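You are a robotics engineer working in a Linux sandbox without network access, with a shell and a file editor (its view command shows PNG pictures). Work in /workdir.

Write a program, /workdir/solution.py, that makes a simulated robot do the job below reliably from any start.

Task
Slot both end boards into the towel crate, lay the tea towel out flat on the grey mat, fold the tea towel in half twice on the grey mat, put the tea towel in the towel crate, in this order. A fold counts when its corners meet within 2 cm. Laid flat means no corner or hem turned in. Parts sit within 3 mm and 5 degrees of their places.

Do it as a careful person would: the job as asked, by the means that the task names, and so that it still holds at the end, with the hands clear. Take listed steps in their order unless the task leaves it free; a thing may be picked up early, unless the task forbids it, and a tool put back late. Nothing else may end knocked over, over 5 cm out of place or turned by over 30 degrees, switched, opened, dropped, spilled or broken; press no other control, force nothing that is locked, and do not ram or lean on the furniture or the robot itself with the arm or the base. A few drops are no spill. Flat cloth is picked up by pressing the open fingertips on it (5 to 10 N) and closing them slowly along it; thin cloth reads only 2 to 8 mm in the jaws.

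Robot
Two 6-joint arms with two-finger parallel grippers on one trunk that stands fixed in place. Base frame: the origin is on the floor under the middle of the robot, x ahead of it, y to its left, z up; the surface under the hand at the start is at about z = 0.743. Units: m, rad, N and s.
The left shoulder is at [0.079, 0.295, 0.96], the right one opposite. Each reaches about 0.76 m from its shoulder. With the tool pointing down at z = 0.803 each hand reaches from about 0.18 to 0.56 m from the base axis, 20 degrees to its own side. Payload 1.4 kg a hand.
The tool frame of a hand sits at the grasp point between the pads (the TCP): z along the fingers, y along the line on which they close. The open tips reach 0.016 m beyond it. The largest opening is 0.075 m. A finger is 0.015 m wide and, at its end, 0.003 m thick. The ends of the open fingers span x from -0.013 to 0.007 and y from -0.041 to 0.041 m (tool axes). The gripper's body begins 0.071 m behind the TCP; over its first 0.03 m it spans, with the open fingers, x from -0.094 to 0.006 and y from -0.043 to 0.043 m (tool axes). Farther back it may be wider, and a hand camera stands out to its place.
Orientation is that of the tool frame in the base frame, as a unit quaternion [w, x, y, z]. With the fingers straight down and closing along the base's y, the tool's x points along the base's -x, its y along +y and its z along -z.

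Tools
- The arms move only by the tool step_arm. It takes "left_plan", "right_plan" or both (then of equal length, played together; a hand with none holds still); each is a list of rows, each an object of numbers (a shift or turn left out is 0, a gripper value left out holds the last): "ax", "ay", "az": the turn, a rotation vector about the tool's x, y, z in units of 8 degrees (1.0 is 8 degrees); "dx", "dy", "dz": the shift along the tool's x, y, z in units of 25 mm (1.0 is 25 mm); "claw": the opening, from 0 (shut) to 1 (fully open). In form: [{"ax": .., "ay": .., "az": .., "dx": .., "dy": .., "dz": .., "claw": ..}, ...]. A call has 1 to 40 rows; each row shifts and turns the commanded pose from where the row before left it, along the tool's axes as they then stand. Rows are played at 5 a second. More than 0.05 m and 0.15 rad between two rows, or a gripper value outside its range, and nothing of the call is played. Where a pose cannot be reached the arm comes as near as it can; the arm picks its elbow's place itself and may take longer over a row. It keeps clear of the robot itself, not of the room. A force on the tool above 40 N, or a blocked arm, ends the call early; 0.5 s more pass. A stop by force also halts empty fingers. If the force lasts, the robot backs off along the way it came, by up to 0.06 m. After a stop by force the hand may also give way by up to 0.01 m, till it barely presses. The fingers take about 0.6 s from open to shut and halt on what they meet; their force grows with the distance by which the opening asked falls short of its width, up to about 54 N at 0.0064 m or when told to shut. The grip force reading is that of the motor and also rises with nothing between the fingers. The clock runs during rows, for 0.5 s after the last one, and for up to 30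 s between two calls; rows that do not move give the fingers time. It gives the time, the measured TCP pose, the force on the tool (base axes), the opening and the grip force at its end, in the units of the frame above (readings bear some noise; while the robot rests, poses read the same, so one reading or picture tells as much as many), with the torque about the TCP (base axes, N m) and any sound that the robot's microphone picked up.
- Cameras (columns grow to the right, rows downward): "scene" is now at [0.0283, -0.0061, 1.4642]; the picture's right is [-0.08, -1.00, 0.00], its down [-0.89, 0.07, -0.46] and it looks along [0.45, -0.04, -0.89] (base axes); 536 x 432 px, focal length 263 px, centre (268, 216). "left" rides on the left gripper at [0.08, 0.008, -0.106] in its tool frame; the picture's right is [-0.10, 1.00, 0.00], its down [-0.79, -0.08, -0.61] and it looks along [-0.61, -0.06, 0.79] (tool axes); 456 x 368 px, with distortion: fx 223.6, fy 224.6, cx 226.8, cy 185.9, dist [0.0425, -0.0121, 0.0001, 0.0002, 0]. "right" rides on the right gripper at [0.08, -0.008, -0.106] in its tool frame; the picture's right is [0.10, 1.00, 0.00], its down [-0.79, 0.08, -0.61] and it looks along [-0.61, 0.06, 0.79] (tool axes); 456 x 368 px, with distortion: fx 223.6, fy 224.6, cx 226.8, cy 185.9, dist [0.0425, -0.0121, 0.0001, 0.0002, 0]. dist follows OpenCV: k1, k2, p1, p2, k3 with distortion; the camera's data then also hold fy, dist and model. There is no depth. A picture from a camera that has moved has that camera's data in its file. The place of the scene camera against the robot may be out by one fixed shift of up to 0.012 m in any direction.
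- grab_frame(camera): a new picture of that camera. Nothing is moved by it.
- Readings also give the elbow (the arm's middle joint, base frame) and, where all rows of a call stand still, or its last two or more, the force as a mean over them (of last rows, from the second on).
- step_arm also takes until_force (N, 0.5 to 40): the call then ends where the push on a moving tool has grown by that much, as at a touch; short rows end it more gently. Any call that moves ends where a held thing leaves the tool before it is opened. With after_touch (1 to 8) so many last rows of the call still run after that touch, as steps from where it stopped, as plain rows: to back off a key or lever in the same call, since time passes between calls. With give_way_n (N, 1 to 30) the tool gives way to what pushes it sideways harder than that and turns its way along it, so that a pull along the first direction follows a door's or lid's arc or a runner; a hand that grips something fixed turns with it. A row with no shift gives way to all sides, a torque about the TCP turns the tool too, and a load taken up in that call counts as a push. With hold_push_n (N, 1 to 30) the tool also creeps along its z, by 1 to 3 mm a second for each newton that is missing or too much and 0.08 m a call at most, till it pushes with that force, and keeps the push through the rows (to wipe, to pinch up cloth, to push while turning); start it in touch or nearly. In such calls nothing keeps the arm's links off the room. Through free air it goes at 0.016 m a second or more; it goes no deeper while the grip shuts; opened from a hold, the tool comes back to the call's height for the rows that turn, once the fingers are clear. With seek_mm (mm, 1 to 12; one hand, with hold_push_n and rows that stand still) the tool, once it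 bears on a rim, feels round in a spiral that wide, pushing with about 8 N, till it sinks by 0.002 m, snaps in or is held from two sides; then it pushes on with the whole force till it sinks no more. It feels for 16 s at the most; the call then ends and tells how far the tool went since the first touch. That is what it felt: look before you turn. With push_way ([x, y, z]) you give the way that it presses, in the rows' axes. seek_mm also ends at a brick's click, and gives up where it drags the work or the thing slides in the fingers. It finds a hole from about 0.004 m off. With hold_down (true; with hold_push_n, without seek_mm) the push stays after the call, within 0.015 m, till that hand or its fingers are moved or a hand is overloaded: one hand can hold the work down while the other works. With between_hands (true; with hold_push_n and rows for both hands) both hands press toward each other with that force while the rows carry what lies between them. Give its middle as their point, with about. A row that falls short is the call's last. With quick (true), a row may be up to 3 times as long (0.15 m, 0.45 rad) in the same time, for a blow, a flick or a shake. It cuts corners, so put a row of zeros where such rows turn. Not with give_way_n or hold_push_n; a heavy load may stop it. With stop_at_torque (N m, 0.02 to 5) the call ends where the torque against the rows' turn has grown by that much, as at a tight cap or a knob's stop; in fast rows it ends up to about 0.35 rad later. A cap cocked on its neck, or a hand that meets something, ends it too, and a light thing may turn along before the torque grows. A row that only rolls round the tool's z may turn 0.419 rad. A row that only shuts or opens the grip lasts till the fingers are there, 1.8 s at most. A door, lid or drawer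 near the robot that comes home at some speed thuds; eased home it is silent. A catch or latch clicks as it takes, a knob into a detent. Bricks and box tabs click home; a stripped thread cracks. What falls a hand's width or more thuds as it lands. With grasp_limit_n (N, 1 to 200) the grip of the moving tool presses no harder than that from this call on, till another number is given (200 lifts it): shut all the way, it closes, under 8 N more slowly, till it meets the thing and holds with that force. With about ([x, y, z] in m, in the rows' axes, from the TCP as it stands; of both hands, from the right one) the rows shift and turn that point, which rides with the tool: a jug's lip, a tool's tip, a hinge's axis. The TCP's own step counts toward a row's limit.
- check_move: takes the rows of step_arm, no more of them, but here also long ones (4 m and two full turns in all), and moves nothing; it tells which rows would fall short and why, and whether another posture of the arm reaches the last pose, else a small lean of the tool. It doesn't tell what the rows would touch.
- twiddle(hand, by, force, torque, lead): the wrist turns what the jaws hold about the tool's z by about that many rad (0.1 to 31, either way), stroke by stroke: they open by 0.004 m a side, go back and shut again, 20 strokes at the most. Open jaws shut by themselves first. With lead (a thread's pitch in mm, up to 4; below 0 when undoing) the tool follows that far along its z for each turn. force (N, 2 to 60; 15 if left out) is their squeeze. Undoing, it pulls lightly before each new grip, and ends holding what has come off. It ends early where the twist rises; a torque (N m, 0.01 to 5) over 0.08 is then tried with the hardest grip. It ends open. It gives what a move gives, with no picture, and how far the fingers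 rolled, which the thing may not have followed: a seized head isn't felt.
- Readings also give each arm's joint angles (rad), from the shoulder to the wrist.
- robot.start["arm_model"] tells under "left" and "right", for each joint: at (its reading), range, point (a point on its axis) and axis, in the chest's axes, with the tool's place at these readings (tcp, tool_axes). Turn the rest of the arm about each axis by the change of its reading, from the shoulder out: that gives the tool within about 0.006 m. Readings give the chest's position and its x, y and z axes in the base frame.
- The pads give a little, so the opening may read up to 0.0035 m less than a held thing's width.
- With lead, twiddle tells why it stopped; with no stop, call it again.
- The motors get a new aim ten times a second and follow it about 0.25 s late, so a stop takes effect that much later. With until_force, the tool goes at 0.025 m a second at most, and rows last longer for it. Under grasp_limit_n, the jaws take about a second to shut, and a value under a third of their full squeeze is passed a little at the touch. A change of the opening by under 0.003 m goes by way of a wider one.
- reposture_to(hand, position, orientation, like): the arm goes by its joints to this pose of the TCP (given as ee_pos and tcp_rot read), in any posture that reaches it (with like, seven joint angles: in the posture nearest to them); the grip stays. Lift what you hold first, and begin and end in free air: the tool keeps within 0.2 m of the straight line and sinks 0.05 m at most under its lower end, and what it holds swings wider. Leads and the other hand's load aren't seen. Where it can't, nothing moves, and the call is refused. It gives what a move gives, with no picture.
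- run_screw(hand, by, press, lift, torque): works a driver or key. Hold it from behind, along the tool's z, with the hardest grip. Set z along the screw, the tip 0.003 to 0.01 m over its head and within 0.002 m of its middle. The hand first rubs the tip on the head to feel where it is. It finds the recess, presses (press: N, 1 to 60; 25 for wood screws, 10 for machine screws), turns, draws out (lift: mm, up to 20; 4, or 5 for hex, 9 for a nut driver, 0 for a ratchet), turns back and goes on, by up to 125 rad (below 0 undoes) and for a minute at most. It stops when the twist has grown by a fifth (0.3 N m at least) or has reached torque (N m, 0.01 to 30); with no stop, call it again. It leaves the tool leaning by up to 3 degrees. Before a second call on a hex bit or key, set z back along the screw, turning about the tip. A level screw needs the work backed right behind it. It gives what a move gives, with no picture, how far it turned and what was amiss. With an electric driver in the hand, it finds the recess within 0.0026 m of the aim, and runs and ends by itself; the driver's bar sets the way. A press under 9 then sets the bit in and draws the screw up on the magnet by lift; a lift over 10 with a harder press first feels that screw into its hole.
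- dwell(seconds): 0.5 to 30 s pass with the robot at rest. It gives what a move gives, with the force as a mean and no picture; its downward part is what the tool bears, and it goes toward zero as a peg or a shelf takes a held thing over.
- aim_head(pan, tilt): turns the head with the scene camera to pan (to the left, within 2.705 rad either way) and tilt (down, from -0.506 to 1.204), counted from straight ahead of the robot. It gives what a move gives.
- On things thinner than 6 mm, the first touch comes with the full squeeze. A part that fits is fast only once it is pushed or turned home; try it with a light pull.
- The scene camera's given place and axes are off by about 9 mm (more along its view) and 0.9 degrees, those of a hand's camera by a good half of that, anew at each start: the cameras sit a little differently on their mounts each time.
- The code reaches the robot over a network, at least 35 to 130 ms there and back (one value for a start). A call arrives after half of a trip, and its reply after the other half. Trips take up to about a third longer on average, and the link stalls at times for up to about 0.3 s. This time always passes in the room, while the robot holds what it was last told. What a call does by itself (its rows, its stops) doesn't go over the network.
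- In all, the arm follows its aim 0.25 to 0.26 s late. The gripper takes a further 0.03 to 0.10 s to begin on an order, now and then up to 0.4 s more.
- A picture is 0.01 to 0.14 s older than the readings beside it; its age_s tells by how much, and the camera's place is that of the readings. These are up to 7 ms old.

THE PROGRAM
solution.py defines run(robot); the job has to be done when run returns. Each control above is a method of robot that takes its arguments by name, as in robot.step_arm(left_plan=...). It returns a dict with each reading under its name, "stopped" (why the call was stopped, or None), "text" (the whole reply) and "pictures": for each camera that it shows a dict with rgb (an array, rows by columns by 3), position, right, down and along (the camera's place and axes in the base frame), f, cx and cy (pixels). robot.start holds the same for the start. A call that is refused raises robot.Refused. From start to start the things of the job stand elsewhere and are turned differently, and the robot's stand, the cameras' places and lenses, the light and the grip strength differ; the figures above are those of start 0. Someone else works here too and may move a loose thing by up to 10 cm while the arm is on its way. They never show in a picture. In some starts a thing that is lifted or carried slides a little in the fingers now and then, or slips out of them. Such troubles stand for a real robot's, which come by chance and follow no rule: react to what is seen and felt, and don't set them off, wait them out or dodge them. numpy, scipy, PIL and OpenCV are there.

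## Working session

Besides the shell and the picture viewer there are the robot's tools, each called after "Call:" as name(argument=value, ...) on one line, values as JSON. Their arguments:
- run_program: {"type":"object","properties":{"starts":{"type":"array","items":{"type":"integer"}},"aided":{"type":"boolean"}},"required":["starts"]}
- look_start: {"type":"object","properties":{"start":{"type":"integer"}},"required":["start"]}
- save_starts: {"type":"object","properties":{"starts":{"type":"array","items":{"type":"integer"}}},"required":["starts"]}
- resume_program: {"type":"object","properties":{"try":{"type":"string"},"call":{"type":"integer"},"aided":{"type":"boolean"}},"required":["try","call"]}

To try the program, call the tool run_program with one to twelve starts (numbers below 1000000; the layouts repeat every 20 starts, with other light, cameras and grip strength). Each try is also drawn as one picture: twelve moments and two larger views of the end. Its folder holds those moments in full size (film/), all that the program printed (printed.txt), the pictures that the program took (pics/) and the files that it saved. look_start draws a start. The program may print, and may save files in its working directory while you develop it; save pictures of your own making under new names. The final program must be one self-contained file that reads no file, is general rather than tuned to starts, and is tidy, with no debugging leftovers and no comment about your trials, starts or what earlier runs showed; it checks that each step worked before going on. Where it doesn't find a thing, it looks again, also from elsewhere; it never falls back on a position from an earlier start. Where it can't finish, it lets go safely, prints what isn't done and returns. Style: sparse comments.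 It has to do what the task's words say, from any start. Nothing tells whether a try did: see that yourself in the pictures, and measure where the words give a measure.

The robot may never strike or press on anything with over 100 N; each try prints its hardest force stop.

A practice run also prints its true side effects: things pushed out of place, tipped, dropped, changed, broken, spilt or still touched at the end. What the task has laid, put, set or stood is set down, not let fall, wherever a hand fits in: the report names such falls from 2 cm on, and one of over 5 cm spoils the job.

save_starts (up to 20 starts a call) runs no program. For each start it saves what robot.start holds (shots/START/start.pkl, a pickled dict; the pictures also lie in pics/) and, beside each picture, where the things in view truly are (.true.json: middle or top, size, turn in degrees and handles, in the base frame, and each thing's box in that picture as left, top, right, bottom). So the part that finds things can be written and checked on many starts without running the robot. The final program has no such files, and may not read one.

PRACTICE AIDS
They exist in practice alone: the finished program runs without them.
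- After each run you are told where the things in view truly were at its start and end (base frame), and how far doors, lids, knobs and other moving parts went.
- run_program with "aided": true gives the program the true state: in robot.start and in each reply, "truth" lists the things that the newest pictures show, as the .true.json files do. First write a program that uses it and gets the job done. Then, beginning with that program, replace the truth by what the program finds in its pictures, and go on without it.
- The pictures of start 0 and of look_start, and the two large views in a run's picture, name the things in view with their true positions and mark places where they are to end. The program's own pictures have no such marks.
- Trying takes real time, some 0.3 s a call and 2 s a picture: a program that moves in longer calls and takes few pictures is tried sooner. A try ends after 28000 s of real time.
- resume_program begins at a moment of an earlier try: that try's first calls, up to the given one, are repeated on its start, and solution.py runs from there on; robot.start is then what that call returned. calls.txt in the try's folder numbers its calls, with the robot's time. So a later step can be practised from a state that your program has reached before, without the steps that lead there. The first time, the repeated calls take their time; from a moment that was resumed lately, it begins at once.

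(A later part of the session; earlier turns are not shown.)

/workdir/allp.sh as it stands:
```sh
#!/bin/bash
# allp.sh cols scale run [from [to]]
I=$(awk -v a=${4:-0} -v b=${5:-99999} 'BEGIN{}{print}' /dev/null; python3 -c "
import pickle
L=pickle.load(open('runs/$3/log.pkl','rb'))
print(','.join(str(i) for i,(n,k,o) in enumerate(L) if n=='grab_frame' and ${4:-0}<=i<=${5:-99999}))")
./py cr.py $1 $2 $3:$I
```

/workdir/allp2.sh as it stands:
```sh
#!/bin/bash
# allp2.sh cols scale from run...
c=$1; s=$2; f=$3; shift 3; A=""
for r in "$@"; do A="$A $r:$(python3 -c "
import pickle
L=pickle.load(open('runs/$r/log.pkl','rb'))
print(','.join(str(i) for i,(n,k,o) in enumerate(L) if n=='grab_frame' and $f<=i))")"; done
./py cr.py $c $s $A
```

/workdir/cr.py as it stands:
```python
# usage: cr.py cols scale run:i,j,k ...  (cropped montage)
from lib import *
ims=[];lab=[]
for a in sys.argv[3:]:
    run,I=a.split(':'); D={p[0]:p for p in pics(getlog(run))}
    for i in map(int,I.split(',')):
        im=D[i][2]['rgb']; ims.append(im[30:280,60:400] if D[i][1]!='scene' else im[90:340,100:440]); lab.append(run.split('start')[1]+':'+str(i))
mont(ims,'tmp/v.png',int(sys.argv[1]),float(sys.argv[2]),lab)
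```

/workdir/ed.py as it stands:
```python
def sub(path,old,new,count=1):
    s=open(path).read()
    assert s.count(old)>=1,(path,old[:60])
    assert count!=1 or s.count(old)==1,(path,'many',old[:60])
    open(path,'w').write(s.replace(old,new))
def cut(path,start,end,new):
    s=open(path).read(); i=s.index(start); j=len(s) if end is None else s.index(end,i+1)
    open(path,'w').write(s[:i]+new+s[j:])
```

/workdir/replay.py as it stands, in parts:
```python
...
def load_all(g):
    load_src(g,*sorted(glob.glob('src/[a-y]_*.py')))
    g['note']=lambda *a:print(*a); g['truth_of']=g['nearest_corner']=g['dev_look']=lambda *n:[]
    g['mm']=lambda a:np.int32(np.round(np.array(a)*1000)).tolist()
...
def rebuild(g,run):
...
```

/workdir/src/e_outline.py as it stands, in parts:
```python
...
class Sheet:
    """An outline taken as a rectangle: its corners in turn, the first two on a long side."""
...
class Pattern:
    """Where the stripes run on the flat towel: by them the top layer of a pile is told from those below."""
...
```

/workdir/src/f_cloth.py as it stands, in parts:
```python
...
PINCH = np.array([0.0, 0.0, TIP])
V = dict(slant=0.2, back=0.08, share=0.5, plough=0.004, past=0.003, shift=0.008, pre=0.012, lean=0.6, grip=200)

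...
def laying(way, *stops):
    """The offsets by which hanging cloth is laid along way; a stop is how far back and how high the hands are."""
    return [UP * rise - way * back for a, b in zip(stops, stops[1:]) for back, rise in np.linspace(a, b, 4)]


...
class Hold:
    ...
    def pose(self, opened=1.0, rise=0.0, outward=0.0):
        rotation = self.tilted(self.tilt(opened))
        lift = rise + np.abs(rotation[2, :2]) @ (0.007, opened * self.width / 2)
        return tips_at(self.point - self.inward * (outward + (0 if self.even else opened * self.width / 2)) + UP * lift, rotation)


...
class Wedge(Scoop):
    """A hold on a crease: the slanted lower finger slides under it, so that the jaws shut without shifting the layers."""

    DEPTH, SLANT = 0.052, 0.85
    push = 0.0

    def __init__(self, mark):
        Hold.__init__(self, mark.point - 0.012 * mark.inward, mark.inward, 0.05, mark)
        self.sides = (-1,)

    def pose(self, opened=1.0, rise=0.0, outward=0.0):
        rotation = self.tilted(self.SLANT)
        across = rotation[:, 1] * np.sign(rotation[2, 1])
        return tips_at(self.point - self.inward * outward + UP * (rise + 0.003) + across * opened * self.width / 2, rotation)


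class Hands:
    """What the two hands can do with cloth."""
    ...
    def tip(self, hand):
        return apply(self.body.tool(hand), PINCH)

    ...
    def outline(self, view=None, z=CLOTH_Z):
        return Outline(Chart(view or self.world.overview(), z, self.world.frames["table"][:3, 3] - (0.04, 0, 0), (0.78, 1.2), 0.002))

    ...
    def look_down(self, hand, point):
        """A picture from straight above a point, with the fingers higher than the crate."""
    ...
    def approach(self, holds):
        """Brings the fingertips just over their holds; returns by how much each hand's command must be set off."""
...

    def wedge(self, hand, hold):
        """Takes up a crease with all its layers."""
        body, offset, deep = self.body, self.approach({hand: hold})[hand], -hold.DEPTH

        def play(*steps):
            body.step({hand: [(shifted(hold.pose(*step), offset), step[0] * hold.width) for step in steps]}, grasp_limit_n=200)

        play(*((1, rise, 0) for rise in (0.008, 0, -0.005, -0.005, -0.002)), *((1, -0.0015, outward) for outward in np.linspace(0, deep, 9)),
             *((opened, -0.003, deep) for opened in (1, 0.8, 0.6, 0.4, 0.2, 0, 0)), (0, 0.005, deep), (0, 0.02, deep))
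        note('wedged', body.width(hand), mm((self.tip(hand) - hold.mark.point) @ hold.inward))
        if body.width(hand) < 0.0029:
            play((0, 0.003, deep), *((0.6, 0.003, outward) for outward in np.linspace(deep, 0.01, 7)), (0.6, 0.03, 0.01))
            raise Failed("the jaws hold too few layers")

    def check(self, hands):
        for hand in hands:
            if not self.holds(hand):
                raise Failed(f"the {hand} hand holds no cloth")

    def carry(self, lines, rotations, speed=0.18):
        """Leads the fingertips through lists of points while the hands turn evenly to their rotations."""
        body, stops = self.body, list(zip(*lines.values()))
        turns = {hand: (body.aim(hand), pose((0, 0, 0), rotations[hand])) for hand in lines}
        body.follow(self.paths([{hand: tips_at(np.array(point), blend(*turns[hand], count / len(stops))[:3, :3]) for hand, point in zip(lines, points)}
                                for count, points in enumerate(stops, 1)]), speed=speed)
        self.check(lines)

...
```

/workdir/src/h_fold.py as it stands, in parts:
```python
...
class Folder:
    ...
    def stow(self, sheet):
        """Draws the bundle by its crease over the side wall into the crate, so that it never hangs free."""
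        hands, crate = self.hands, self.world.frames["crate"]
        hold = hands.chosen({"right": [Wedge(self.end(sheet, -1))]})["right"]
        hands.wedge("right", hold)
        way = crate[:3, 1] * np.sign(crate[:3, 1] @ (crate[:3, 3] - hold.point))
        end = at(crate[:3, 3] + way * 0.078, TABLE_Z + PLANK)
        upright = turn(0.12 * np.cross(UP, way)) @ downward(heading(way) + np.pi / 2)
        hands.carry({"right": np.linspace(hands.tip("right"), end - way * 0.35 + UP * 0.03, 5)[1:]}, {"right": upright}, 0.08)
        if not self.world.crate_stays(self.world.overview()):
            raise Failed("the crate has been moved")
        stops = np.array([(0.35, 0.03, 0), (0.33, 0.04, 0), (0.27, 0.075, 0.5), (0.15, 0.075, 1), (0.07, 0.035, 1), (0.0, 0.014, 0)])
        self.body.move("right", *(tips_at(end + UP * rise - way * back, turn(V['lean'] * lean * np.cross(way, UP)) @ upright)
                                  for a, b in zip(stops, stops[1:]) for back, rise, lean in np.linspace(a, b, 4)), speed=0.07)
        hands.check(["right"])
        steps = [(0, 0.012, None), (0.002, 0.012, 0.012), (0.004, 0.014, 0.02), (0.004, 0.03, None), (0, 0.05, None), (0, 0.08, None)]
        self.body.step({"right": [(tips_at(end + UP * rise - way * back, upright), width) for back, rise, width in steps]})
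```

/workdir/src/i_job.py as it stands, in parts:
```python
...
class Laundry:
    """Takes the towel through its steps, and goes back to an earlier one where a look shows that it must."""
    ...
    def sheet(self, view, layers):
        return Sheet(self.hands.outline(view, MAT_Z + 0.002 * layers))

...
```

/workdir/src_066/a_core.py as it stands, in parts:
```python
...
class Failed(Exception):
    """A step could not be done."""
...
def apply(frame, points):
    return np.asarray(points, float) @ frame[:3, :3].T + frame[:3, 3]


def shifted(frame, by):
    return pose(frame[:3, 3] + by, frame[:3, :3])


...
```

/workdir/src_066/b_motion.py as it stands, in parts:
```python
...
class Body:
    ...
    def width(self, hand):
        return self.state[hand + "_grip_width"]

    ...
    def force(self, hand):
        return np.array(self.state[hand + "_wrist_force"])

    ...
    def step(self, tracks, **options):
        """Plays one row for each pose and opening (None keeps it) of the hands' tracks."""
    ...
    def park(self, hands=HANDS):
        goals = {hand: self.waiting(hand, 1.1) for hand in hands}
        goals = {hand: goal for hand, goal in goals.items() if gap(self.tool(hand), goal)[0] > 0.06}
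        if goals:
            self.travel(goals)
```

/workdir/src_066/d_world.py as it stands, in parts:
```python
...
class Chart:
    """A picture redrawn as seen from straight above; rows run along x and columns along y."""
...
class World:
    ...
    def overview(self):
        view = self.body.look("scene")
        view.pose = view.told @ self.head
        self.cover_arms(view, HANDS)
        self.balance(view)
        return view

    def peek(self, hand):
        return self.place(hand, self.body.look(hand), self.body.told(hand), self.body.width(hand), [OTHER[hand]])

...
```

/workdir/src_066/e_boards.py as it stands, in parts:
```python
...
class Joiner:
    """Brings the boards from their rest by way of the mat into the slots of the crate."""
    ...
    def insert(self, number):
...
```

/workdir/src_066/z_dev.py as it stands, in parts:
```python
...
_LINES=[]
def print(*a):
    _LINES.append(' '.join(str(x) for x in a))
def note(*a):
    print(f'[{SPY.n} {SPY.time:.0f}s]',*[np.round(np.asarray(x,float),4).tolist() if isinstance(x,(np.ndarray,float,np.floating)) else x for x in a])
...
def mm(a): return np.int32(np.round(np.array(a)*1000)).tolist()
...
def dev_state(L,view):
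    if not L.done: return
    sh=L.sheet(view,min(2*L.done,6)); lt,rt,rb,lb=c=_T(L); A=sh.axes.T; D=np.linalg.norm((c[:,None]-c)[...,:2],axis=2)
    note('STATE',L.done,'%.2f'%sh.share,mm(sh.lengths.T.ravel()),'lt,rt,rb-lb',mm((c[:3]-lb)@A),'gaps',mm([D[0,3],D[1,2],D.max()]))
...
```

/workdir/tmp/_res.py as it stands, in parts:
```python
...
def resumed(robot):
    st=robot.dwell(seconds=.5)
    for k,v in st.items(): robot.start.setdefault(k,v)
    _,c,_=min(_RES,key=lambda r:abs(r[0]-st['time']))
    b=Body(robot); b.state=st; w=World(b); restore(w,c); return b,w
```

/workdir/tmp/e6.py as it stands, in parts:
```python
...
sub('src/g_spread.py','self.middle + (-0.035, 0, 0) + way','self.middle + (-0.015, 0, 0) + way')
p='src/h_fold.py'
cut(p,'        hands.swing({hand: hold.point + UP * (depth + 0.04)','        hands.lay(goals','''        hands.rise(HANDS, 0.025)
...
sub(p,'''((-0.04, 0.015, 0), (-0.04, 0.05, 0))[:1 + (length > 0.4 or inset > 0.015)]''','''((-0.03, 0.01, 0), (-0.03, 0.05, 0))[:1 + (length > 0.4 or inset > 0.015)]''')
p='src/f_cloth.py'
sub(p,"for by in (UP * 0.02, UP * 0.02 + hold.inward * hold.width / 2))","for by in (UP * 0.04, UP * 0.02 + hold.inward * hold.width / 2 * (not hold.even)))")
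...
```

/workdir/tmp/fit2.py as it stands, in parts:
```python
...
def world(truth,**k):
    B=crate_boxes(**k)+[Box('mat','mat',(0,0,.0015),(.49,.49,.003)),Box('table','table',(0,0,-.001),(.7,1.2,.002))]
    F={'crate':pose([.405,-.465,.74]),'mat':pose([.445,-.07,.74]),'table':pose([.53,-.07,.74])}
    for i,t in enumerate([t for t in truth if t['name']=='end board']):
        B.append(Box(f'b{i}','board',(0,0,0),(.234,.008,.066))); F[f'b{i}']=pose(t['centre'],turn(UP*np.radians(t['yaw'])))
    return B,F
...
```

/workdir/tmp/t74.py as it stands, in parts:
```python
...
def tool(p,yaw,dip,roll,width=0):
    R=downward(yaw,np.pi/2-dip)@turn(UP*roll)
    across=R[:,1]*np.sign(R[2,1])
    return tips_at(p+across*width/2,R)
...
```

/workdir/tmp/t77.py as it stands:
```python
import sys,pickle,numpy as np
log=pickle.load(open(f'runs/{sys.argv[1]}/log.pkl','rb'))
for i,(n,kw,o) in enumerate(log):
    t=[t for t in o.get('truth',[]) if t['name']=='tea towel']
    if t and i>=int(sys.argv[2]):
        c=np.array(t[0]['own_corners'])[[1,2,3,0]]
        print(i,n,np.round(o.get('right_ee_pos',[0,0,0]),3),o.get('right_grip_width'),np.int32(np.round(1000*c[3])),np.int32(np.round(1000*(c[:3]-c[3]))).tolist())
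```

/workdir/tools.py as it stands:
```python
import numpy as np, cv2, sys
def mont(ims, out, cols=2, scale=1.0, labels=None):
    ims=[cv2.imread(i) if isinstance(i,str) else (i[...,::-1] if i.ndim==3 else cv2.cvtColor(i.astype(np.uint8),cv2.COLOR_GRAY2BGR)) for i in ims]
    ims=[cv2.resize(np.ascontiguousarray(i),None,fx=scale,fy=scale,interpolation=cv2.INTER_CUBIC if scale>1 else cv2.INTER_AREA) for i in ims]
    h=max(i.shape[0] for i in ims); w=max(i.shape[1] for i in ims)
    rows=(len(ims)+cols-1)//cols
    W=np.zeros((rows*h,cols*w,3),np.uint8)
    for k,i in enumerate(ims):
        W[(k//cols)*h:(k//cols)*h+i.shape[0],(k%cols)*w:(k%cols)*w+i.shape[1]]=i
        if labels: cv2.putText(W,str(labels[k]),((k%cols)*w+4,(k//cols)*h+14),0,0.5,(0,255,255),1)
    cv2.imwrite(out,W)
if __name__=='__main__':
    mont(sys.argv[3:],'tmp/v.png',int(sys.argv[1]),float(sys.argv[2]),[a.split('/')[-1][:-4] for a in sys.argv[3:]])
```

View /workdir/tmp/v.png

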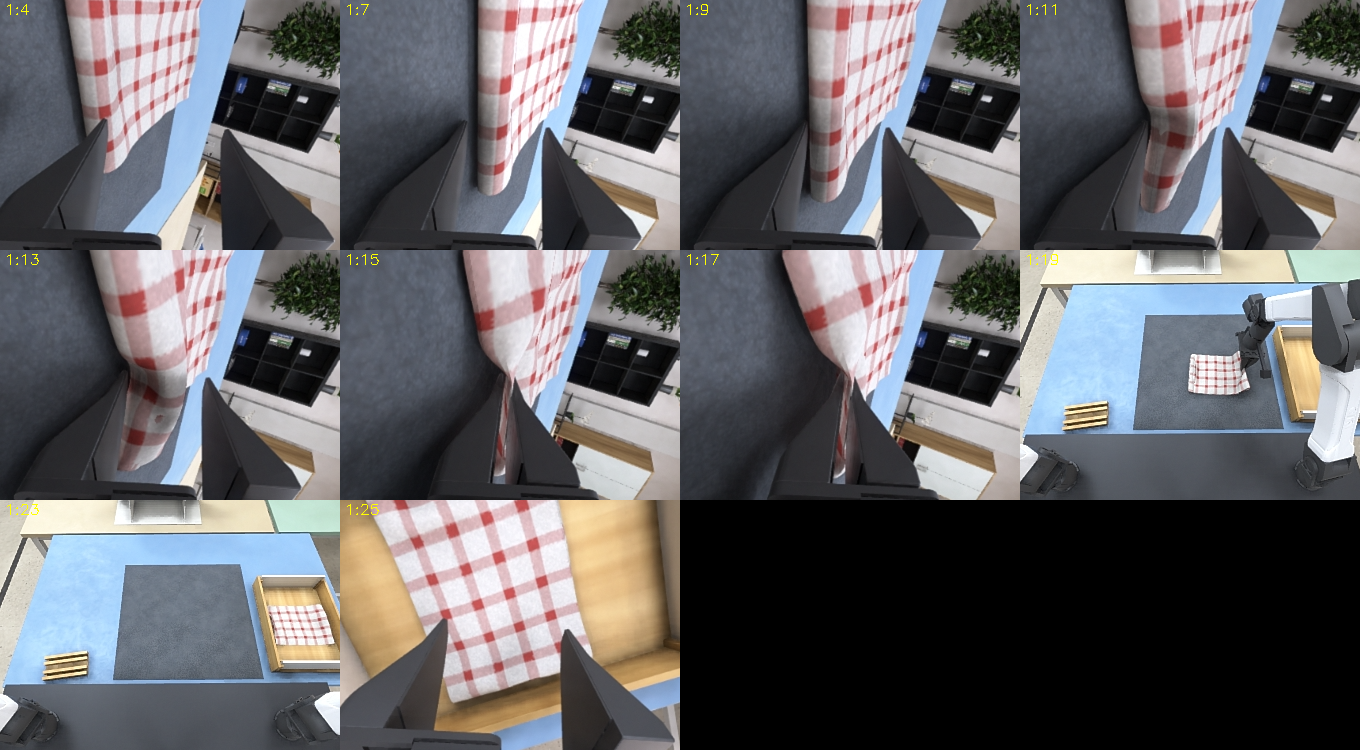

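```bash
cd /workdir; cat tmp/looks2.py; cat lib.py | head -40; cat fake.py
```

```text
# usage: looks.py cols scale tag run...   rectified scene pictures at notes with that tag
from replay import *
import re
load_all(globals()); note=lambda *a:None
ims=[];lab=[]
for run in sys.argv[4:]:
    L,b,w,goto=rebuild(globals(),run)
    for l in open(f'runs/{run}/out.txt'):
        m=re.match(r'\[(\d+) \d+s\] (%s)'%sys.argv[3],l)
        if not m: continue
        i=int(m[1])
        while L[i][0]!='grab_frame' or L[i][1]['camera']!='scene': i-=1
        v=goto(i); ch=Chart(v,CLOTH_Z,Hands(w).outline(v).points.mean(0),(.26,.34),.001)
        ims.append(np.uint8(ch.rgb.clip(0,255))[::-1,::-1].copy()); lab.append(run.split('start')[1]+':'+str(i))
mont(ims,'tmp/v.png',int(sys.argv[1]),float(sys.argv[2]),lab)
import pickle,glob,sys,time,json,cv2
import numpy as np
np.set_printoptions(precision=4,suppress=True,linewidth=170)
from tools import mont
def load_src(g,*names):
    for n in names: exec(compile(open(n).read(),n,'exec'),g)
def getlog(run): return pickle.load(open(f'/workdir/runs/{run}/log.pkl','rb'))
def pics(L):
    out=[];st=L[0][2]
    for i,(n,kw,o) in enumerate(L):
        if 'left_ee_pos' in o: st=o
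        for c,p in (o.get('pictures') or {}).items(): out.append((i,c,p,st))
    return out
# kinematic stand-in for the robot, to catch crashes before a run
from replay import *
def fake_world(g,run='013_start1'):
    L,b,w,goto=rebuild(g,run); pose,turn,Rot=g['pose'],g['turn'],g['Rotation']
    goto(3,False); b.command={h:b.told(h) for h in g['HANDS']}; w.survey(); del b.park
    class F:
        class Refused(Exception): pass
        rows=0; held=.002
        def step_arm(s,**kw):
            st=dict(b.state); st['stopped']=None; TT={}; said=0
            assert len({len(v) for k,v in kw.items() if 'plan' in k})==1
            for h in g['HANDS']:
                T=b.told(h); TT[h]=[T]
                for r in kw.get(h+'_plan',[]):
                    d=np.array([r.get(k,0) for k in('dx','dy','dz')])*.025; a=np.radians(8)*np.array([r.get(k,0) for k in('ax','ay','az')])
                    assert np.linalg.norm(d)<.05*(1+2*('quick' in kw)) and np.linalg.norm(a)<.15*(1+2*('quick' in kw)),(d,a)
                    T=T@pose(d,turn(a)); TT[h].append(T)
                    if 'claw' in r: st[h+'_grip_width']=max(r['claw']*.075,s.held); st[h+'_grip_force']=50*(r['claw']==0)
                    A=b.arms[h]; wd=st[h+'_grip_width']; e=(A.room(T),A.off_trunk(T,wd),w.off_things(b.drift[h].true(T),wd) if s.held<.005 else 1)
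                    if (e[0]<.02 or min(e)<0) and said<2: said+=1; print('  tight',sys._getframe(3).f_code.co_name,sys._getframe(4).f_code.co_name,h,T[:3,3].round(3),np.round(e,3))
                x,y,z,ww=Rot.from_matrix(T[:3,:3]).as_quat(); st[h+'_tcp_rot']=[ww,x,y,z]; st[h+'_ee_pos']=T[:3,3].tolist()
            B=[np.array([b.arms[h].balls(T,0.02) for T in TT[h]]) for h in g['HANDS']]
            if g['apart'](*B).min()<.01: print('  arms close',*[sys._getframe(k).f_code.co_name for k in (3,4,5)],g['apart'](*B).min().round(3))
            s.rows+=max(map(len,TT.values()))+3
            return st
        def grab_frame(s,camera): return [o for n,kw,o in L if n=='grab_frame' and kw['camera']==camera][0]
    b.robot=F()
    return L,b,w,goto,b.robot
def fake_outline(g,w,centre,size,angle=0):
    v=w.overview(); c=g['Chart'](v,g['CLOTH_Z'],(.5,-.07),(.78,1.2),.002); c.seen[:]=True
    q=(c.points-g['at'](centre,0))@g['turn'](g['UP']*angle); q=q[...,:2]+np.array(size)/2
    m=((q>0)&(q<size)).all(-1); st=(np.abs((q/.0375)%1-.5)<.13).sum(-1)
    c.rgb[:]=(88,95,101); c.rgb[m]=np.array([(215,215,210),(200,140,140),(170,60,60)])[st[m]]
    return g['Outline'](c)
```

```bash
cd /workdir; cat replay.py; cat > tmp/t79.py <<'E'
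from replay import *
load_all(globals()); note=lambda *a:None
ims=[]
for run,i,z,c,size in (('018_start1',257,.745,(.445,-.07),(.36,.5)),('074_start1',24,.753,(.44,.08),(.36,.5))):
    L,b,w,goto=rebuild(globals(),run); v=goto(i)
    if i>200: print(Pattern(Sheet(Hands(w).outline(v))).phases/2/np.pi*34)
    ch=Chart(v,z,c,size,.0007); im=np.uint8(ch.rgb.clip(0,255))[::-1,::-1].copy(); ims.append(im)
mont(ims,'tmp/v.png',2,1,['a','b'])
E
./py tmp/t79.py
```

```text
# goto(i) restores the state at picture i of a run and gives its localised view
from lib import *
SRC=['src/a_core.py','src/b_motion.py','src/c_edges.py','src/d_world.py']
def load_all(g):
    load_src(g,*sorted(glob.glob('src/[a-y]_*.py')))
    g['note']=lambda *a:print(*a); g['truth_of']=g['nearest_corner']=g['dev_look']=lambda *n:[]
    g['mm']=lambda a:np.int32(np.round(np.array(a)*1000)).tolist()
class Replay:
    class Refused(Exception): pass
    def __init__(s,L): s.L=L; s.n=0; s.start=L[0][2]
    def grab_frame(s,camera): return s.L[s.n][2]
    def aim_head(s,**k): return s.state
def rebuild(g,run):
    L=getlog(run); R=Replay(L)
    if 'arm_model' not in R.start: R.start['arm_model']=pickle.load(open('shots/0/start.pkl','rb'))['arm_model']
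    b=g['Body'](R); w=g['World'](b); b.park=lambda *a:None
    try: C=pickle.load(open(f'runs/{run}/cals.pkl','rb'))
    except FileNotFoundError: C={}
    def goto(i,look=True):
        j=i
        while 'left_ee_pos' not in L[j][2]: j-=1
        R.state=b.state=L[j][2]; R.n=i
        if C:
            c=C[max([k for k in C if k<=i] or [min(C)])]
            w.frames=dict(c['frames']); w.head=c['head']; w.mount=c['mount']
            for h,(v,d) in c['drift'].items(): D=b.drift[h]; D.values=v; D.doubt=d; D.settled=True; b.command[h]=c['command'][h]
        if L[i][0]!='grab_frame' or not look: return
        cam=L[i][1]['camera']
        return w.overview() if cam=='scene' else w.peek(cam)
    return L,b,w,goto
def getset(g,*names):
    S=[s for n in names for s in pickle.load(open(n,'rb'))]
    for s in S:
        v=g['View'].__new__(g['View']); v.__dict__.update(s['view']); v.smooth=np.float32(v.smooth); s['v']=v; s['name']=s['run'][1:3]+'_'+s['run'].split('start')[1]+':'+str(s['i'])
    return S
[-5.2263  1.5529]
```

View /workdir/tmp/v.png

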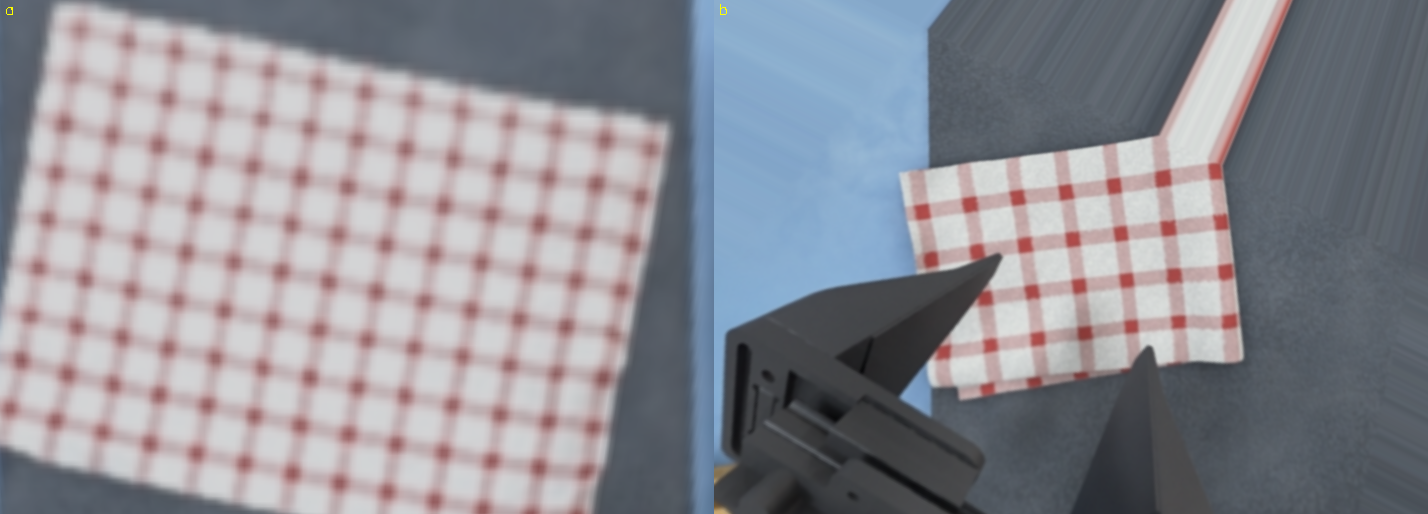

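```bash
cd /workdir; cat > tmp/e.py <<'E'
from ed import *
cut('src/f_cloth.py','    def wedge(self, hand, hold):','    def check(self, hands):','''    def wedge(self, hand, hold):
        """Takes up a crease with all its layers, no deeper than it must: the lower finger pushes the bottom layer along."""
        body, offset, start = self.body, self.approach({hand: hold})[hand], 0.0

        def play(*steps):
            body.step({hand: [(shifted(hold.pose(*step), offset), step[0] * hold.width) for step in steps]}, grasp_limit_n=200)

        for deep in -hold.DEPTH - 0.01 * np.arange(3):
            play(*((1, rise, start) for rise in (0.004, 0, -0.005, -0.005, -0.002)), *((1, -0.0015, outward) for outward in np.linspace(start, deep, 8)),
                 *((opened, -0.003, deep) for opened in (1, 0.8, 0.6, 0.4, 0.2, 0, 0)))
            note('wedged', body.width(hand), mm((self.tip(hand) - hold.mark.point) @ hold.inward))
            if body.width(hand) > 0.0029:
                return play((0, 0.005, deep), (0, 0.02, deep))
            start = deep
        play(*((0.6, 0.003, outward) for outward in np.linspace(start, 0.01, 7)), (0.6, 0.03, 0.01))
        raise Failed("the jaws hold too few layers")

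''')
sub('src/f_cloth.py','DEPTH, SLANT = 0.052, 0.85','DEPTH, SLANT = 0.04, 1.05')
sub('src/h_fold.py','way * 0.078','way * 0.086')
cut('src/h_fold.py','        stops = np.array([(0.35','        steps = [(0, 0.012, None)','''        line = laying(way, (0.35, 0.03), (0.33, 0.04), (0.27, 0.075), (0.15, 0.075), (0.07, 0.035), (0.0, 0.014))
        hands.carry({"right": end + line}, {"right": upright}, 0.07)
''')
sub('src/f_cloth.py',' share=0.5,','');sub('src/f_cloth.py',' lean=0.6,','')
E
cat ed.py; python3 -c "import sys;sys.path.insert(0,'.');exec(open('tmp/e.py').read())"; sed -n '/def stow/,$p' src/h_fold.py; cat > tmp/x16.py <<'E'

def run(robot):
    b,w=resumed(robot); J=Joiner(w); La=Laundry(w,J); H=La.hands; F=La.folder; _IDX[:]=[1,2,3,0]
    def state(done):
        La.done=done; b.park(); v=w.overview(); dev_state(La,v); done and print('!',_LINES[-1]); return La.sheet(v,2*done or 1)
    sh=state(2)
    F.stow(sh); sh=state(3); H.look_down('right',sh.centre+(.03,.06,0))
E
./mkres tmp/x16.py 074_start1:22 067_start1:33; grep -h -B1 "strip true" runs/052_*/out.txt | grep -v '^--' | cut -c1-200
```

```text
def sub(path,old,new,count=1):
    s=open(path).read()
    assert s.count(old)>=1,(path,old[:60])
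    assert count!=1 or s.count(old)==1,(path,'many',old[:60])
    open(path,'w').write(s.replace(old,new))
def cut(path,start,end,new):
    s=open(path).read(); i=s.index(start); j=len(s) if end is None else s.index(end,i+1)
    open(path,'w').write(s[:i]+new+s[j:])
    def stow(self, sheet):
        """Draws the bundle by its crease over the side wall into the crate, so that it never hangs free."""
        hands, crate = self.hands, self.world.frames["crate"]
        hold = hands.chosen({"right": [Wedge(self.end(sheet, -1))]})["right"]
        hands.wedge("right", hold)
        way = crate[:3, 1] * np.sign(crate[:3, 1] @ (crate[:3, 3] - hold.point))
        end = at(crate[:3, 3] + way * 0.086, TABLE_Z + PLANK)
        upright = turn(0.12 * np.cross(UP, way)) @ downward(heading(way) + np.pi / 2)
        hands.carry({"right": np.linspace(hands.tip("right"), end - way * 0.35 + UP * 0.03, 5)[1:]}, {"right": upright}, 0.08)
        if not self.world.crate_stays(self.world.overview()):
            raise Failed("the crate has been moved")
        line = laying(way, (0.35, 0.03), (0.33, 0.04), (0.27, 0.075), (0.15, 0.075), (0.07, 0.035), (0.0, 0.014))
        hands.carry({"right": end + line}, {"right": upright}, 0.07)
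        steps = [(0, 0.012, None), (0.002, 0.012, 0.012), (0.004, 0.014, 0.02), (0.004, 0.03, None), (0, 0.05, None), (0, 0.08, None)]
        self.body.step({"right": [(tips_at(end + UP * rise - way * back, upright), width) for back, rise, width in steps]})
[254 475s] STATE 1 0.52 [436, 445, 166, 149] lt,rt,rb-lb [[-6, -1], [-442, 5], [-432, 0]] gaps [6, 11, 442]
[254 475s] strip true [6, 1] est [7, 0] seen [7, 1] 0.96 B 159 | true [-10, -5] est [-4, 3] seen [-1, 5] 0.97 B 161 |
[284 563s] STATE 1 0.52 [434, 440, 166, 145] lt,rt,rb-lb [[-3, -3], [-438, 5], [-437, 2]] gaps [4, 4, 438]
[284 563s] strip true [3, 3] est [3, 0] seen [3, 2] 0.97 B 159 | true [-1, -4] est [0, 0] seen [-2, 2] 0.98 B 161 |
[488 999s] STATE 1 0.54 [437, 450, 171, 155] lt,rt,rb-lb [[-3, 1], [-439, -2], [-430, -8]] gaps [3, 11, 439]
[488 999s] strip true [3, -1] est [3, 0] seen [3, -2] 0.96 B 163 | true [-9, -6] est [6, 5] seen [6, 7] 0.96 B 166 |
[192 395s] STATE 1 0.53 [435, 445, 166, 155] lt,rt,rb-lb [[-5, 2], [-443, 5], [-437, 4]] gaps [6, 6, 443]
[192 395s] strip true [5, -2] est [4, 1] seen [4, 3] 0.97 B 161 | true [-6, -1] est [-1, 5] seen [-1, 7] 0.98 B 163 |
[301 669s] STATE 1 0.53 [437, 439, 163, 162] lt,rt,rb-lb [[2, 3], [-432, 3], [-435, 8]] gaps [4, 6, 437]
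[301 669s] strip true [-2, -3] est [0, 5] seen [-1, 7] 0.97 B 164 | true [3, 5] est [1, 3] seen [1, 5] 0.95 B 164 |
[214 406s] STATE 1 0.52 [429, 437, 159, 159] lt,rt,rb-lb [[-9, 19], [-445, 16], [-437, 14]] gaps [21, 8, 445]
[214 406s] strip true [9, -19] est [0, 1] seen [-3, 3] 0.98 B 158 | true [-7, -3] est [0, 3] seen [-1, 5] 0.98 B 157 |
[438 878s] STATE 1 0.52 [426, 442, 157, 160] lt,rt,rb-lb [[3, 3], [-431, 0], [-434, -2]] gaps [4, 4, 437]
[438 878s] strip true [-3, -3] est [0, 0] seen [-2, -2] 0.97 B 160 | true [3, -2] est [3, 0] seen [3, -2] 0.94 B 160 |
[216 414s] STATE 1 0.51 [433, 436, 162, 154] lt,rt,rb-lb [[-9, 18], [-443, 17], [-437, 13]] gaps [20, 7, 443]
[216 414s] strip true [9, -18] est [1, 0] seen [1, 1] 0.97 B 155 | true [-6, -4] est [0, 4] seen [-4, 6] 0.97 B 159 |
[204 386s] STATE 1 0.53 [435, 442, 163, 155] lt,rt,rb-lb [[-6, 3], [-442, 3], [-438, 6]] gaps [6, 4, 442]
[204 386s] strip true [6, -3] est [4, 0] seen [4, 1] 0.97 B 161 | true [-3, 2] est [-1, 0] seen [-6, 0] 0.96 B 160 |
[341 675s] STATE 1 0.53 [434, 431, 159, 162] lt,rt,rb-lb [[14, 5], [-405, -4], [-436, -17]] gaps [15, 34, 451]
[341 675s] strip true [-14, -5] est [0, 0] seen [-5, 0] 0.97 B 158 | true [31, -13] est [0, 0] seen [-4, -4] 0.96 B 167 |
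[274 490s] STATE 1 0.53 [435, 441, 160, 158] lt,rt,rb-lb [[-3, 5], [-437, 4], [-435, 0]] gaps [6, 4, 437]
[274 490s] strip true [3, -5] est [2, 0] seen [2, 2] 0.97 B 161 | true [-2, -3] est [0, 1] seen [0, 3] 0.97 B 161 |
[401 764s] STATE 1 0.51 [435, 437, 157, 155] lt,rt,rb-lb [[-3, 3], [-437, 4], [-433, 3]] gaps [4, 4, 437]
[401 764s] strip true [3, -3] est [2, 2] seen [2, 4] 0.97 B 157 | true [-4, -1] est [0, 3] seen [-6, 5] 0.97 B 158 |
[350 709s] STATE 1 0.53 [431, 434, 172, 156] lt,rt,rb-lb [[9, 1], [-425, 9], [-420, -35]] gaps [9, 44, 435]
[350 709s] strip true [-9, -1] est [0, 0] seen [-1, -1] 0.97 B 157 | true [-6, -44] est [0, 0] seen [-4, -2] 0.97 B 171 |
[397 791s] STATE 1 0.53 [438, 442, 157, 165] lt,rt,rb-lb [[4, 8], [-432, 7], [-433, 6]] gaps [8, 1, 436]
[397 791s] strip true [-4, -8] est [0, 2] seen [-1, 4] 0.97 B 162 | true [1, -1] est [0, 0] seen [0, 0] 0.98 B 162 |
[308 584s] STATE 1 0.55 [431, 438, 165, 156] lt,rt,rb-lb [[-21, 52], [-457, 52], [-433, 52]] gaps [56, 25, 460]
[308 584s] strip true [21, -52] est [2, 0] seen [2, 0] 0.95 B 166 | true [-25, -1] est [0, 4] seen [-2, 6] 0.97 B 160 |
[396 771s] STATE 1 0.54 [437, 440, 161, 160] lt,rt,rb-lb [[3, 10], [-433, 11], [-436, 12]] gaps [10, 3, 439]
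[396 771s] strip true [-3, -10] est [0, 2] seen [0, 4] 0.96 B 163 | true [3, 1] est [1, 0] seen [1, 0] 0.96 B 166 |
```

Call:
resume_program(try="074_start1", call=297, aided=true)

```text
start 1: the program ran to its end; ended at 597 s after 15 calls; force stops 0; side effects: none; picture: runs/078_start1/film.png
truly, at the start (base frame, m): end board middle [0.223, 0.329, 0.778], turned -82.0 degrees; end board middle [0.273, 0.336, 0.778], turned -82.0 degrees; tea towel middle [0.498, 0.309, 0.759], its own corners [[0.451, 0.386, 0.741], [0.403, 0.274, 0.741], [0.595, 0.3, 0.741], [0.554, 0.376, 0.741]], 24% lying open; grey mat top [0.445, -0.07, 0.743], turned -90.0 degrees; towel crate top [0.405, -0.465, 0.748], turned -90.0 degrees; board rest middle [0.248, 0.332, 0.75], turned -82.0 degrees
truly, at the end (base frame, m): end board middle [0.234, -0.469, 0.781], turned 90.0 degrees; end board middle [0.564, -0.473, 0.781], turned -90.0 degrees; tea towel middle [0.402, -0.466, 0.753], its own corners [[0.477, -0.362, 0.755], [0.481, -0.364, 0.756], [0.489, -0.373, 0.754], [0.484, -0.376, 0.757]], 25% lying open; grey mat top [0.445, -0.07, 0.743], turned -90.0 degrees; towel crate top [0.4, -0.47, 0.748], turned -91.0 degrees; towel crate middle [0.4, -0.47, 0.77], turned -91.0 degrees; board rest middle [0.247, 0.332, 0.75], turned -82.0 degrees
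! [2 569s] STATE 2 0.28 [215, 220, 173, 151] lt,rt,rb-lb [[5, 6], [15, 13], [19, 11]] gaps [8, 4, 22]
! [13 594s] STATE 3 0.26 [195, 211, 175, 168] lt,rt,rb-lb [[-2, 4], [-11, 12], [-14, 7]] gaps [4, 6, 16]
wall 68 cpu 1
```

Call:
resume_program(try="067_start1", call=290, aided=true)

```text
start 1: the program ran to its end; ended at 583 s after 9 calls; force stops 0; side effects: none; picture: runs/079_start1/film.png
truly, at the start (base frame, m): end board middle [0.223, 0.329, 0.778], turned -82.0 degrees; end board middle [0.273, 0.336, 0.778], turned -82.0 degrees; tea towel middle [0.498, 0.309, 0.759], its own corners [[0.451, 0.386, 0.741], [0.403, 0.274, 0.741], [0.595, 0.3, 0.741], [0.554, 0.376, 0.741]], 24% lying open; grey mat top [0.445, -0.07, 0.743], turned -90.0 degrees; towel crate top [0.405, -0.465, 0.748], turned -90.0 degrees; board rest middle [0.248, 0.332, 0.75], turned -82.0 degrees
truly, at the end (base frame, m): end board middle [0.234, -0.469, 0.781], turned 90.0 degrees; tea towel middle [0.435, 0.058, 0.75], its own corners [[0.488, 0.166, 0.748], [0.491, 0.165, 0.75], [0.498, 0.169, 0.752], [0.498, 0.152, 0.754]], 23% lying open; grey mat top [0.445, -0.07, 0.743], turned -90.0 degrees; board rest middle [0.247, 0.332, 0.75], turned -82.0 degrees; towel crate middle [0.4, -0.47, 0.77], turned -91.0 degrees
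! [2 561s] STATE 2 0.27 [208, 221, 167, 165] lt,rt,rb-lb [[-1, 3], [3, 10], [-12, 6]] gaps [3, 16, 16]
CRASH Traceback (most recent call last):
  File "solution.py", line 2339, in run
    try: _run(SPY)
         ~~~~^^^^^
  File "solution.py", line 2314, in run
    F.stow(sh); sh=state(3); H.look_down('right',sh.centre+(.03,.06,0))
    ~~~~~~^^^^
  File "solution.py", line 2134, in stow
    hands.wedge("right", hold)
    ~~~~~~~~~~~^^^^^^^^^^^^^^^
  File "solution.py", line 1745, in wedge
    raise Failed("the jaws hold too few layers")
<run_path>.Failed: the jaws hold too few layers

wall 49 cpu 0
```

```bash
cd /workdir; grep wedged runs/07[89]*/out.txt; python3 tmp/t77.py 078_start1 5 | grep step_arm;  python3 tmp/t77.py 079_start1 5 | grep step_arm; ./allp2.sh 4 1.0 2 078_start1 079_start1
```

```text
runs/078_start1/out.txt:[6 579s] wedged 0.0032 35
runs/079_start1/out.txt:[6 571s] wedged 0.0021 30
runs/079_start1/out.txt:[7 576s] wedged 0.0023 42
runs/079_start1/out.txt:[8 580s] wedged 0.0021 52
5 step_arm [ 0.46  -0.054  0.8  ] 0.0499 [490 169 744] [[5, 6, 2], [11, 17, 4], [8, 20, 12]]
6 step_arm [ 0.457 -0.019  0.765] 0.0032 [490 169 744] [[5, 5, 2], [11, 17, 4], [9, 17, 13]]
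7 step_arm [ 0.454 -0.023  0.773] 0.0032 [490 169 744] [[5, 5, 2], [11, 17, 4], [10, 15, 12]]
8 step_arm [ 0.4   -0.208  0.792] 0.0033 [494 -25 748] [[4, -2, 2], [9, -14, 0], [8, -20, 8]]
10 step_arm [ 0.4   -0.552  0.782] 0.0033 [ 477 -362  755] [[4, -2, 1], [12, -12, -1], [7, -14, 3]]
11 step_arm [ 0.4   -0.552  0.844] 0.0198 [ 477 -362  755] [[4, -2, 1], [12, -11, -1], [7, -14, 2]]
12 step_arm [ 0.197 -0.558  0.975] 0.0198 [ 477 -362  755] [[4, -2, 1], [12, -11, -1], [7, -14, 2]]
14 step_arm [ 0.438 -0.443  0.857] 0.0749 [ 477 -362  755] [[4, -2, 1], [12, -11, -1], [7, -14, 2]]
5 step_arm [ 0.458 -0.072  0.802] 0.05 [489 166 748] [[3, -1, 2], [9, 5, 4], [8, -11, 6]]
6 step_arm [ 0.457 -0.046  0.762] 0.0021 [488 166 749] [[3, -1, 1], [10, 3, 4], [10, -15, 6]]
7 step_arm [ 0.456 -0.034  0.765] 0.0023 [488 166 748] [[3, -1, 2], [10, 3, 4], [10, -14, 7]]
8 step_arm [ 0.456 -0.024  0.765] 0.0021 [488 166 748] [[3, -1, 2], [10, 3, 4], [10, -14, 6]]
9 step_arm [ 0.462 -0.089  0.796] 0.03 [488 166 748] [[3, -1, 2], [10, 3, 4], [10, -14, 6]]
```

View /workdir/tmp/v.png

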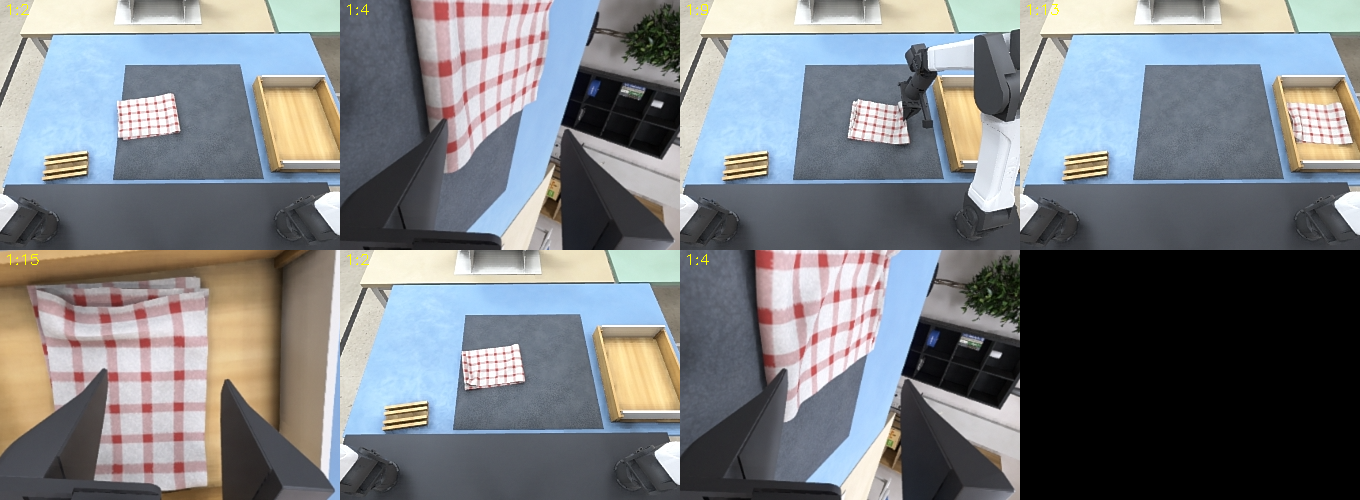

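```bash
cd /workdir; cat > tmp/x17.py <<'E'

def wedge2(self, hand, hold):
    body, offset, deep = self.body, self.approach({hand: hold})[hand], -hold.DEPTH
    def play(*steps):
        body.step({hand: [(shifted(hold.pose(*step), offset), step[0] * hold.width) for step in steps]}, grasp_limit_n=200)
        self.world.peek(hand); print('!',np.round(steps[-1],3),mm(apply(body.tool(hand),PINCH+(0,-body.width(hand)/2,0))),body.width(hand),body.force(hand))
    play(*((1, rise, 0) for rise in (0.008, 0, -0.005, -0.005, -0.002)))
    for part in np.linspace(0, deep, 9).reshape(3,3): play(*((1, -0.0015, outward) for outward in part))
    play(*((opened, -0.003, deep) for opened in (1, 0.8, 0.6, 0.4, 0.2, 0, 0)))
    play((0, 0.005, deep), (0, 0.02, deep))
Hands.wedge=wedge2
E
cat tmp/x16.py >> tmp/x17.py; ./mkres tmp/x17.py 074_start1:22 067_start1:33
```

```text
(no output)
```

Call:
resume_program(try="067_start1", call=290, aided=true)

```text
start 1: the program ran to its end; ended at 592 s after 25 calls; force stops 0; side effects: none; picture: runs/080_start1/film.png
truly, at the start (base frame, m): end board middle [0.223, 0.329, 0.778], turned -82.0 degrees; end board middle [0.273, 0.336, 0.778], turned -82.0 degrees; tea towel middle [0.498, 0.309, 0.759], its own corners [[0.451, 0.386, 0.741], [0.403, 0.274, 0.741], [0.595, 0.3, 0.741], [0.554, 0.376, 0.741]], 24% lying open; grey mat top [0.445, -0.07, 0.743], turned -90.0 degrees; towel crate top [0.405, -0.465, 0.748], turned -90.0 degrees; board rest middle [0.248, 0.332, 0.75], turned -82.0 degrees
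truly, at the end (base frame, m): end board middle [0.234, -0.469, 0.781], turned 90.0 degrees; end board middle [0.564, -0.473, 0.781], turned -90.0 degrees; tea towel middle [0.402, -0.452, 0.754], its own corners [[0.473, -0.366, 0.771], [0.473, -0.361, 0.794], [0.469, -0.367, 0.78], [0.479, -0.386, 0.759]], 25% lying open; grey mat top [0.445, -0.07, 0.743], turned -90.0 degrees; towel crate top [0.4, -0.47, 0.748], turned -91.0 degrees; towel crate middle [0.4, -0.47, 0.77], turned -91.0 degrees; board rest middle [0.247, 0.332, 0.75], turned -82.0 degrees
! [2 561s] STATE 2 0.27 [208, 221, 167, 165] lt,rt,rb-lb [[-1, 3], [3, 10], [-12, 6]] gaps [3, 16, 16]
! [ 1.    -0.002  0.   ] [456, -63, 746] 0.05 [-6.   0.6  1.2]
! [ 1.    -0.002 -0.01 ] [458, -57, 746] 0.0501 [ 2.5 -1.7  0.4]
! [ 1.    -0.002 -0.025] [455, -40, 745] 0.0502 [ 1.8 -0.7  0.3]
! [ 1.    -0.002 -0.04 ] [454, -27, 746] 0.0502 [ 2.9 -0.2 -0.3]
! [ 0.    -0.003 -0.04 ] [452, -19, 752] 0.0025 [-1.2  0.8  2.8]
! [ 0.    0.02 -0.04] [448, -21, 762] 0.0024 [ 3.6  0.8 -1.6]
! [23 589s] STATE 3 0.24 [173, 205, 170, 169] lt,rt,rb-lb [[5, 0], [-1, -4], [-20, 7]] gaps [5, 21, 26]
wall 75 cpu 2
```

```bash
cd /workdir; python3 tmp/t77.py 080_start1 5 | grep step_arm; ./allp.sh 4 1.0 080_start1 3
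```

```text
5 step_arm [ 0.459 -0.073  0.802] 0.05 [489 166 748] [[3, -1, 2], [9, 5, 4], [8, -11, 6]]
6 step_arm [ 0.459 -0.074  0.779] 0.05 [489 166 748] [[3, -1, 2], [9, 5, 4], [8, -11, 6]]
8 step_arm [ 0.461 -0.069  0.779] 0.0501 [489 166 748] [[3, -1, 2], [9, 5, 4], [8, -11, 6]]
10 step_arm [ 0.458 -0.052  0.778] 0.0502 [489 166 748] [[3, -1, 1], [9, 6, 4], [8, -11, 6]]
12 step_arm [ 0.457 -0.039  0.778] 0.0502 [489 166 748] [[3, -1, 1], [9, 6, 4], [8, -11, 6]]
14 step_arm [ 0.456 -0.043  0.764] 0.0025 [488 166 748] [[3, -1, 2], [10, 5, 4], [10, -13, 6]]
16 step_arm [ 0.453 -0.045  0.774] 0.0024 [488 166 748] [[3, -1, 2], [10, 5, 4], [11, -15, 7]]
18 step_arm [ 0.401 -0.207  0.792] 0.0025 [492   8 751] [[2, -2, 1], [0, -17, -2], [-1, -58, 4]]
20 step_arm [ 0.4   -0.552  0.784] 0.0025 [ 473 -366  772] [[0, 6, 22], [-4, -1, 8], [6, -20, -12]]
21 step_arm [ 0.401 -0.554  0.845] 0.0204 [ 473 -366  771] [[0, 5, 23], [-4, -1, 9], [6, -20, -12]]
22 step_arm [ 0.197 -0.557  0.977] 0.0204 [ 473 -366  771] [[0, 5, 23], [-4, -1, 9], [6, -20, -12]]
24 step_arm [ 0.44  -0.439  0.857] 0.0747 [ 473 -366  771] [[0, 5, 23], [-4, -1, 9], [6, -20, -12]]
```

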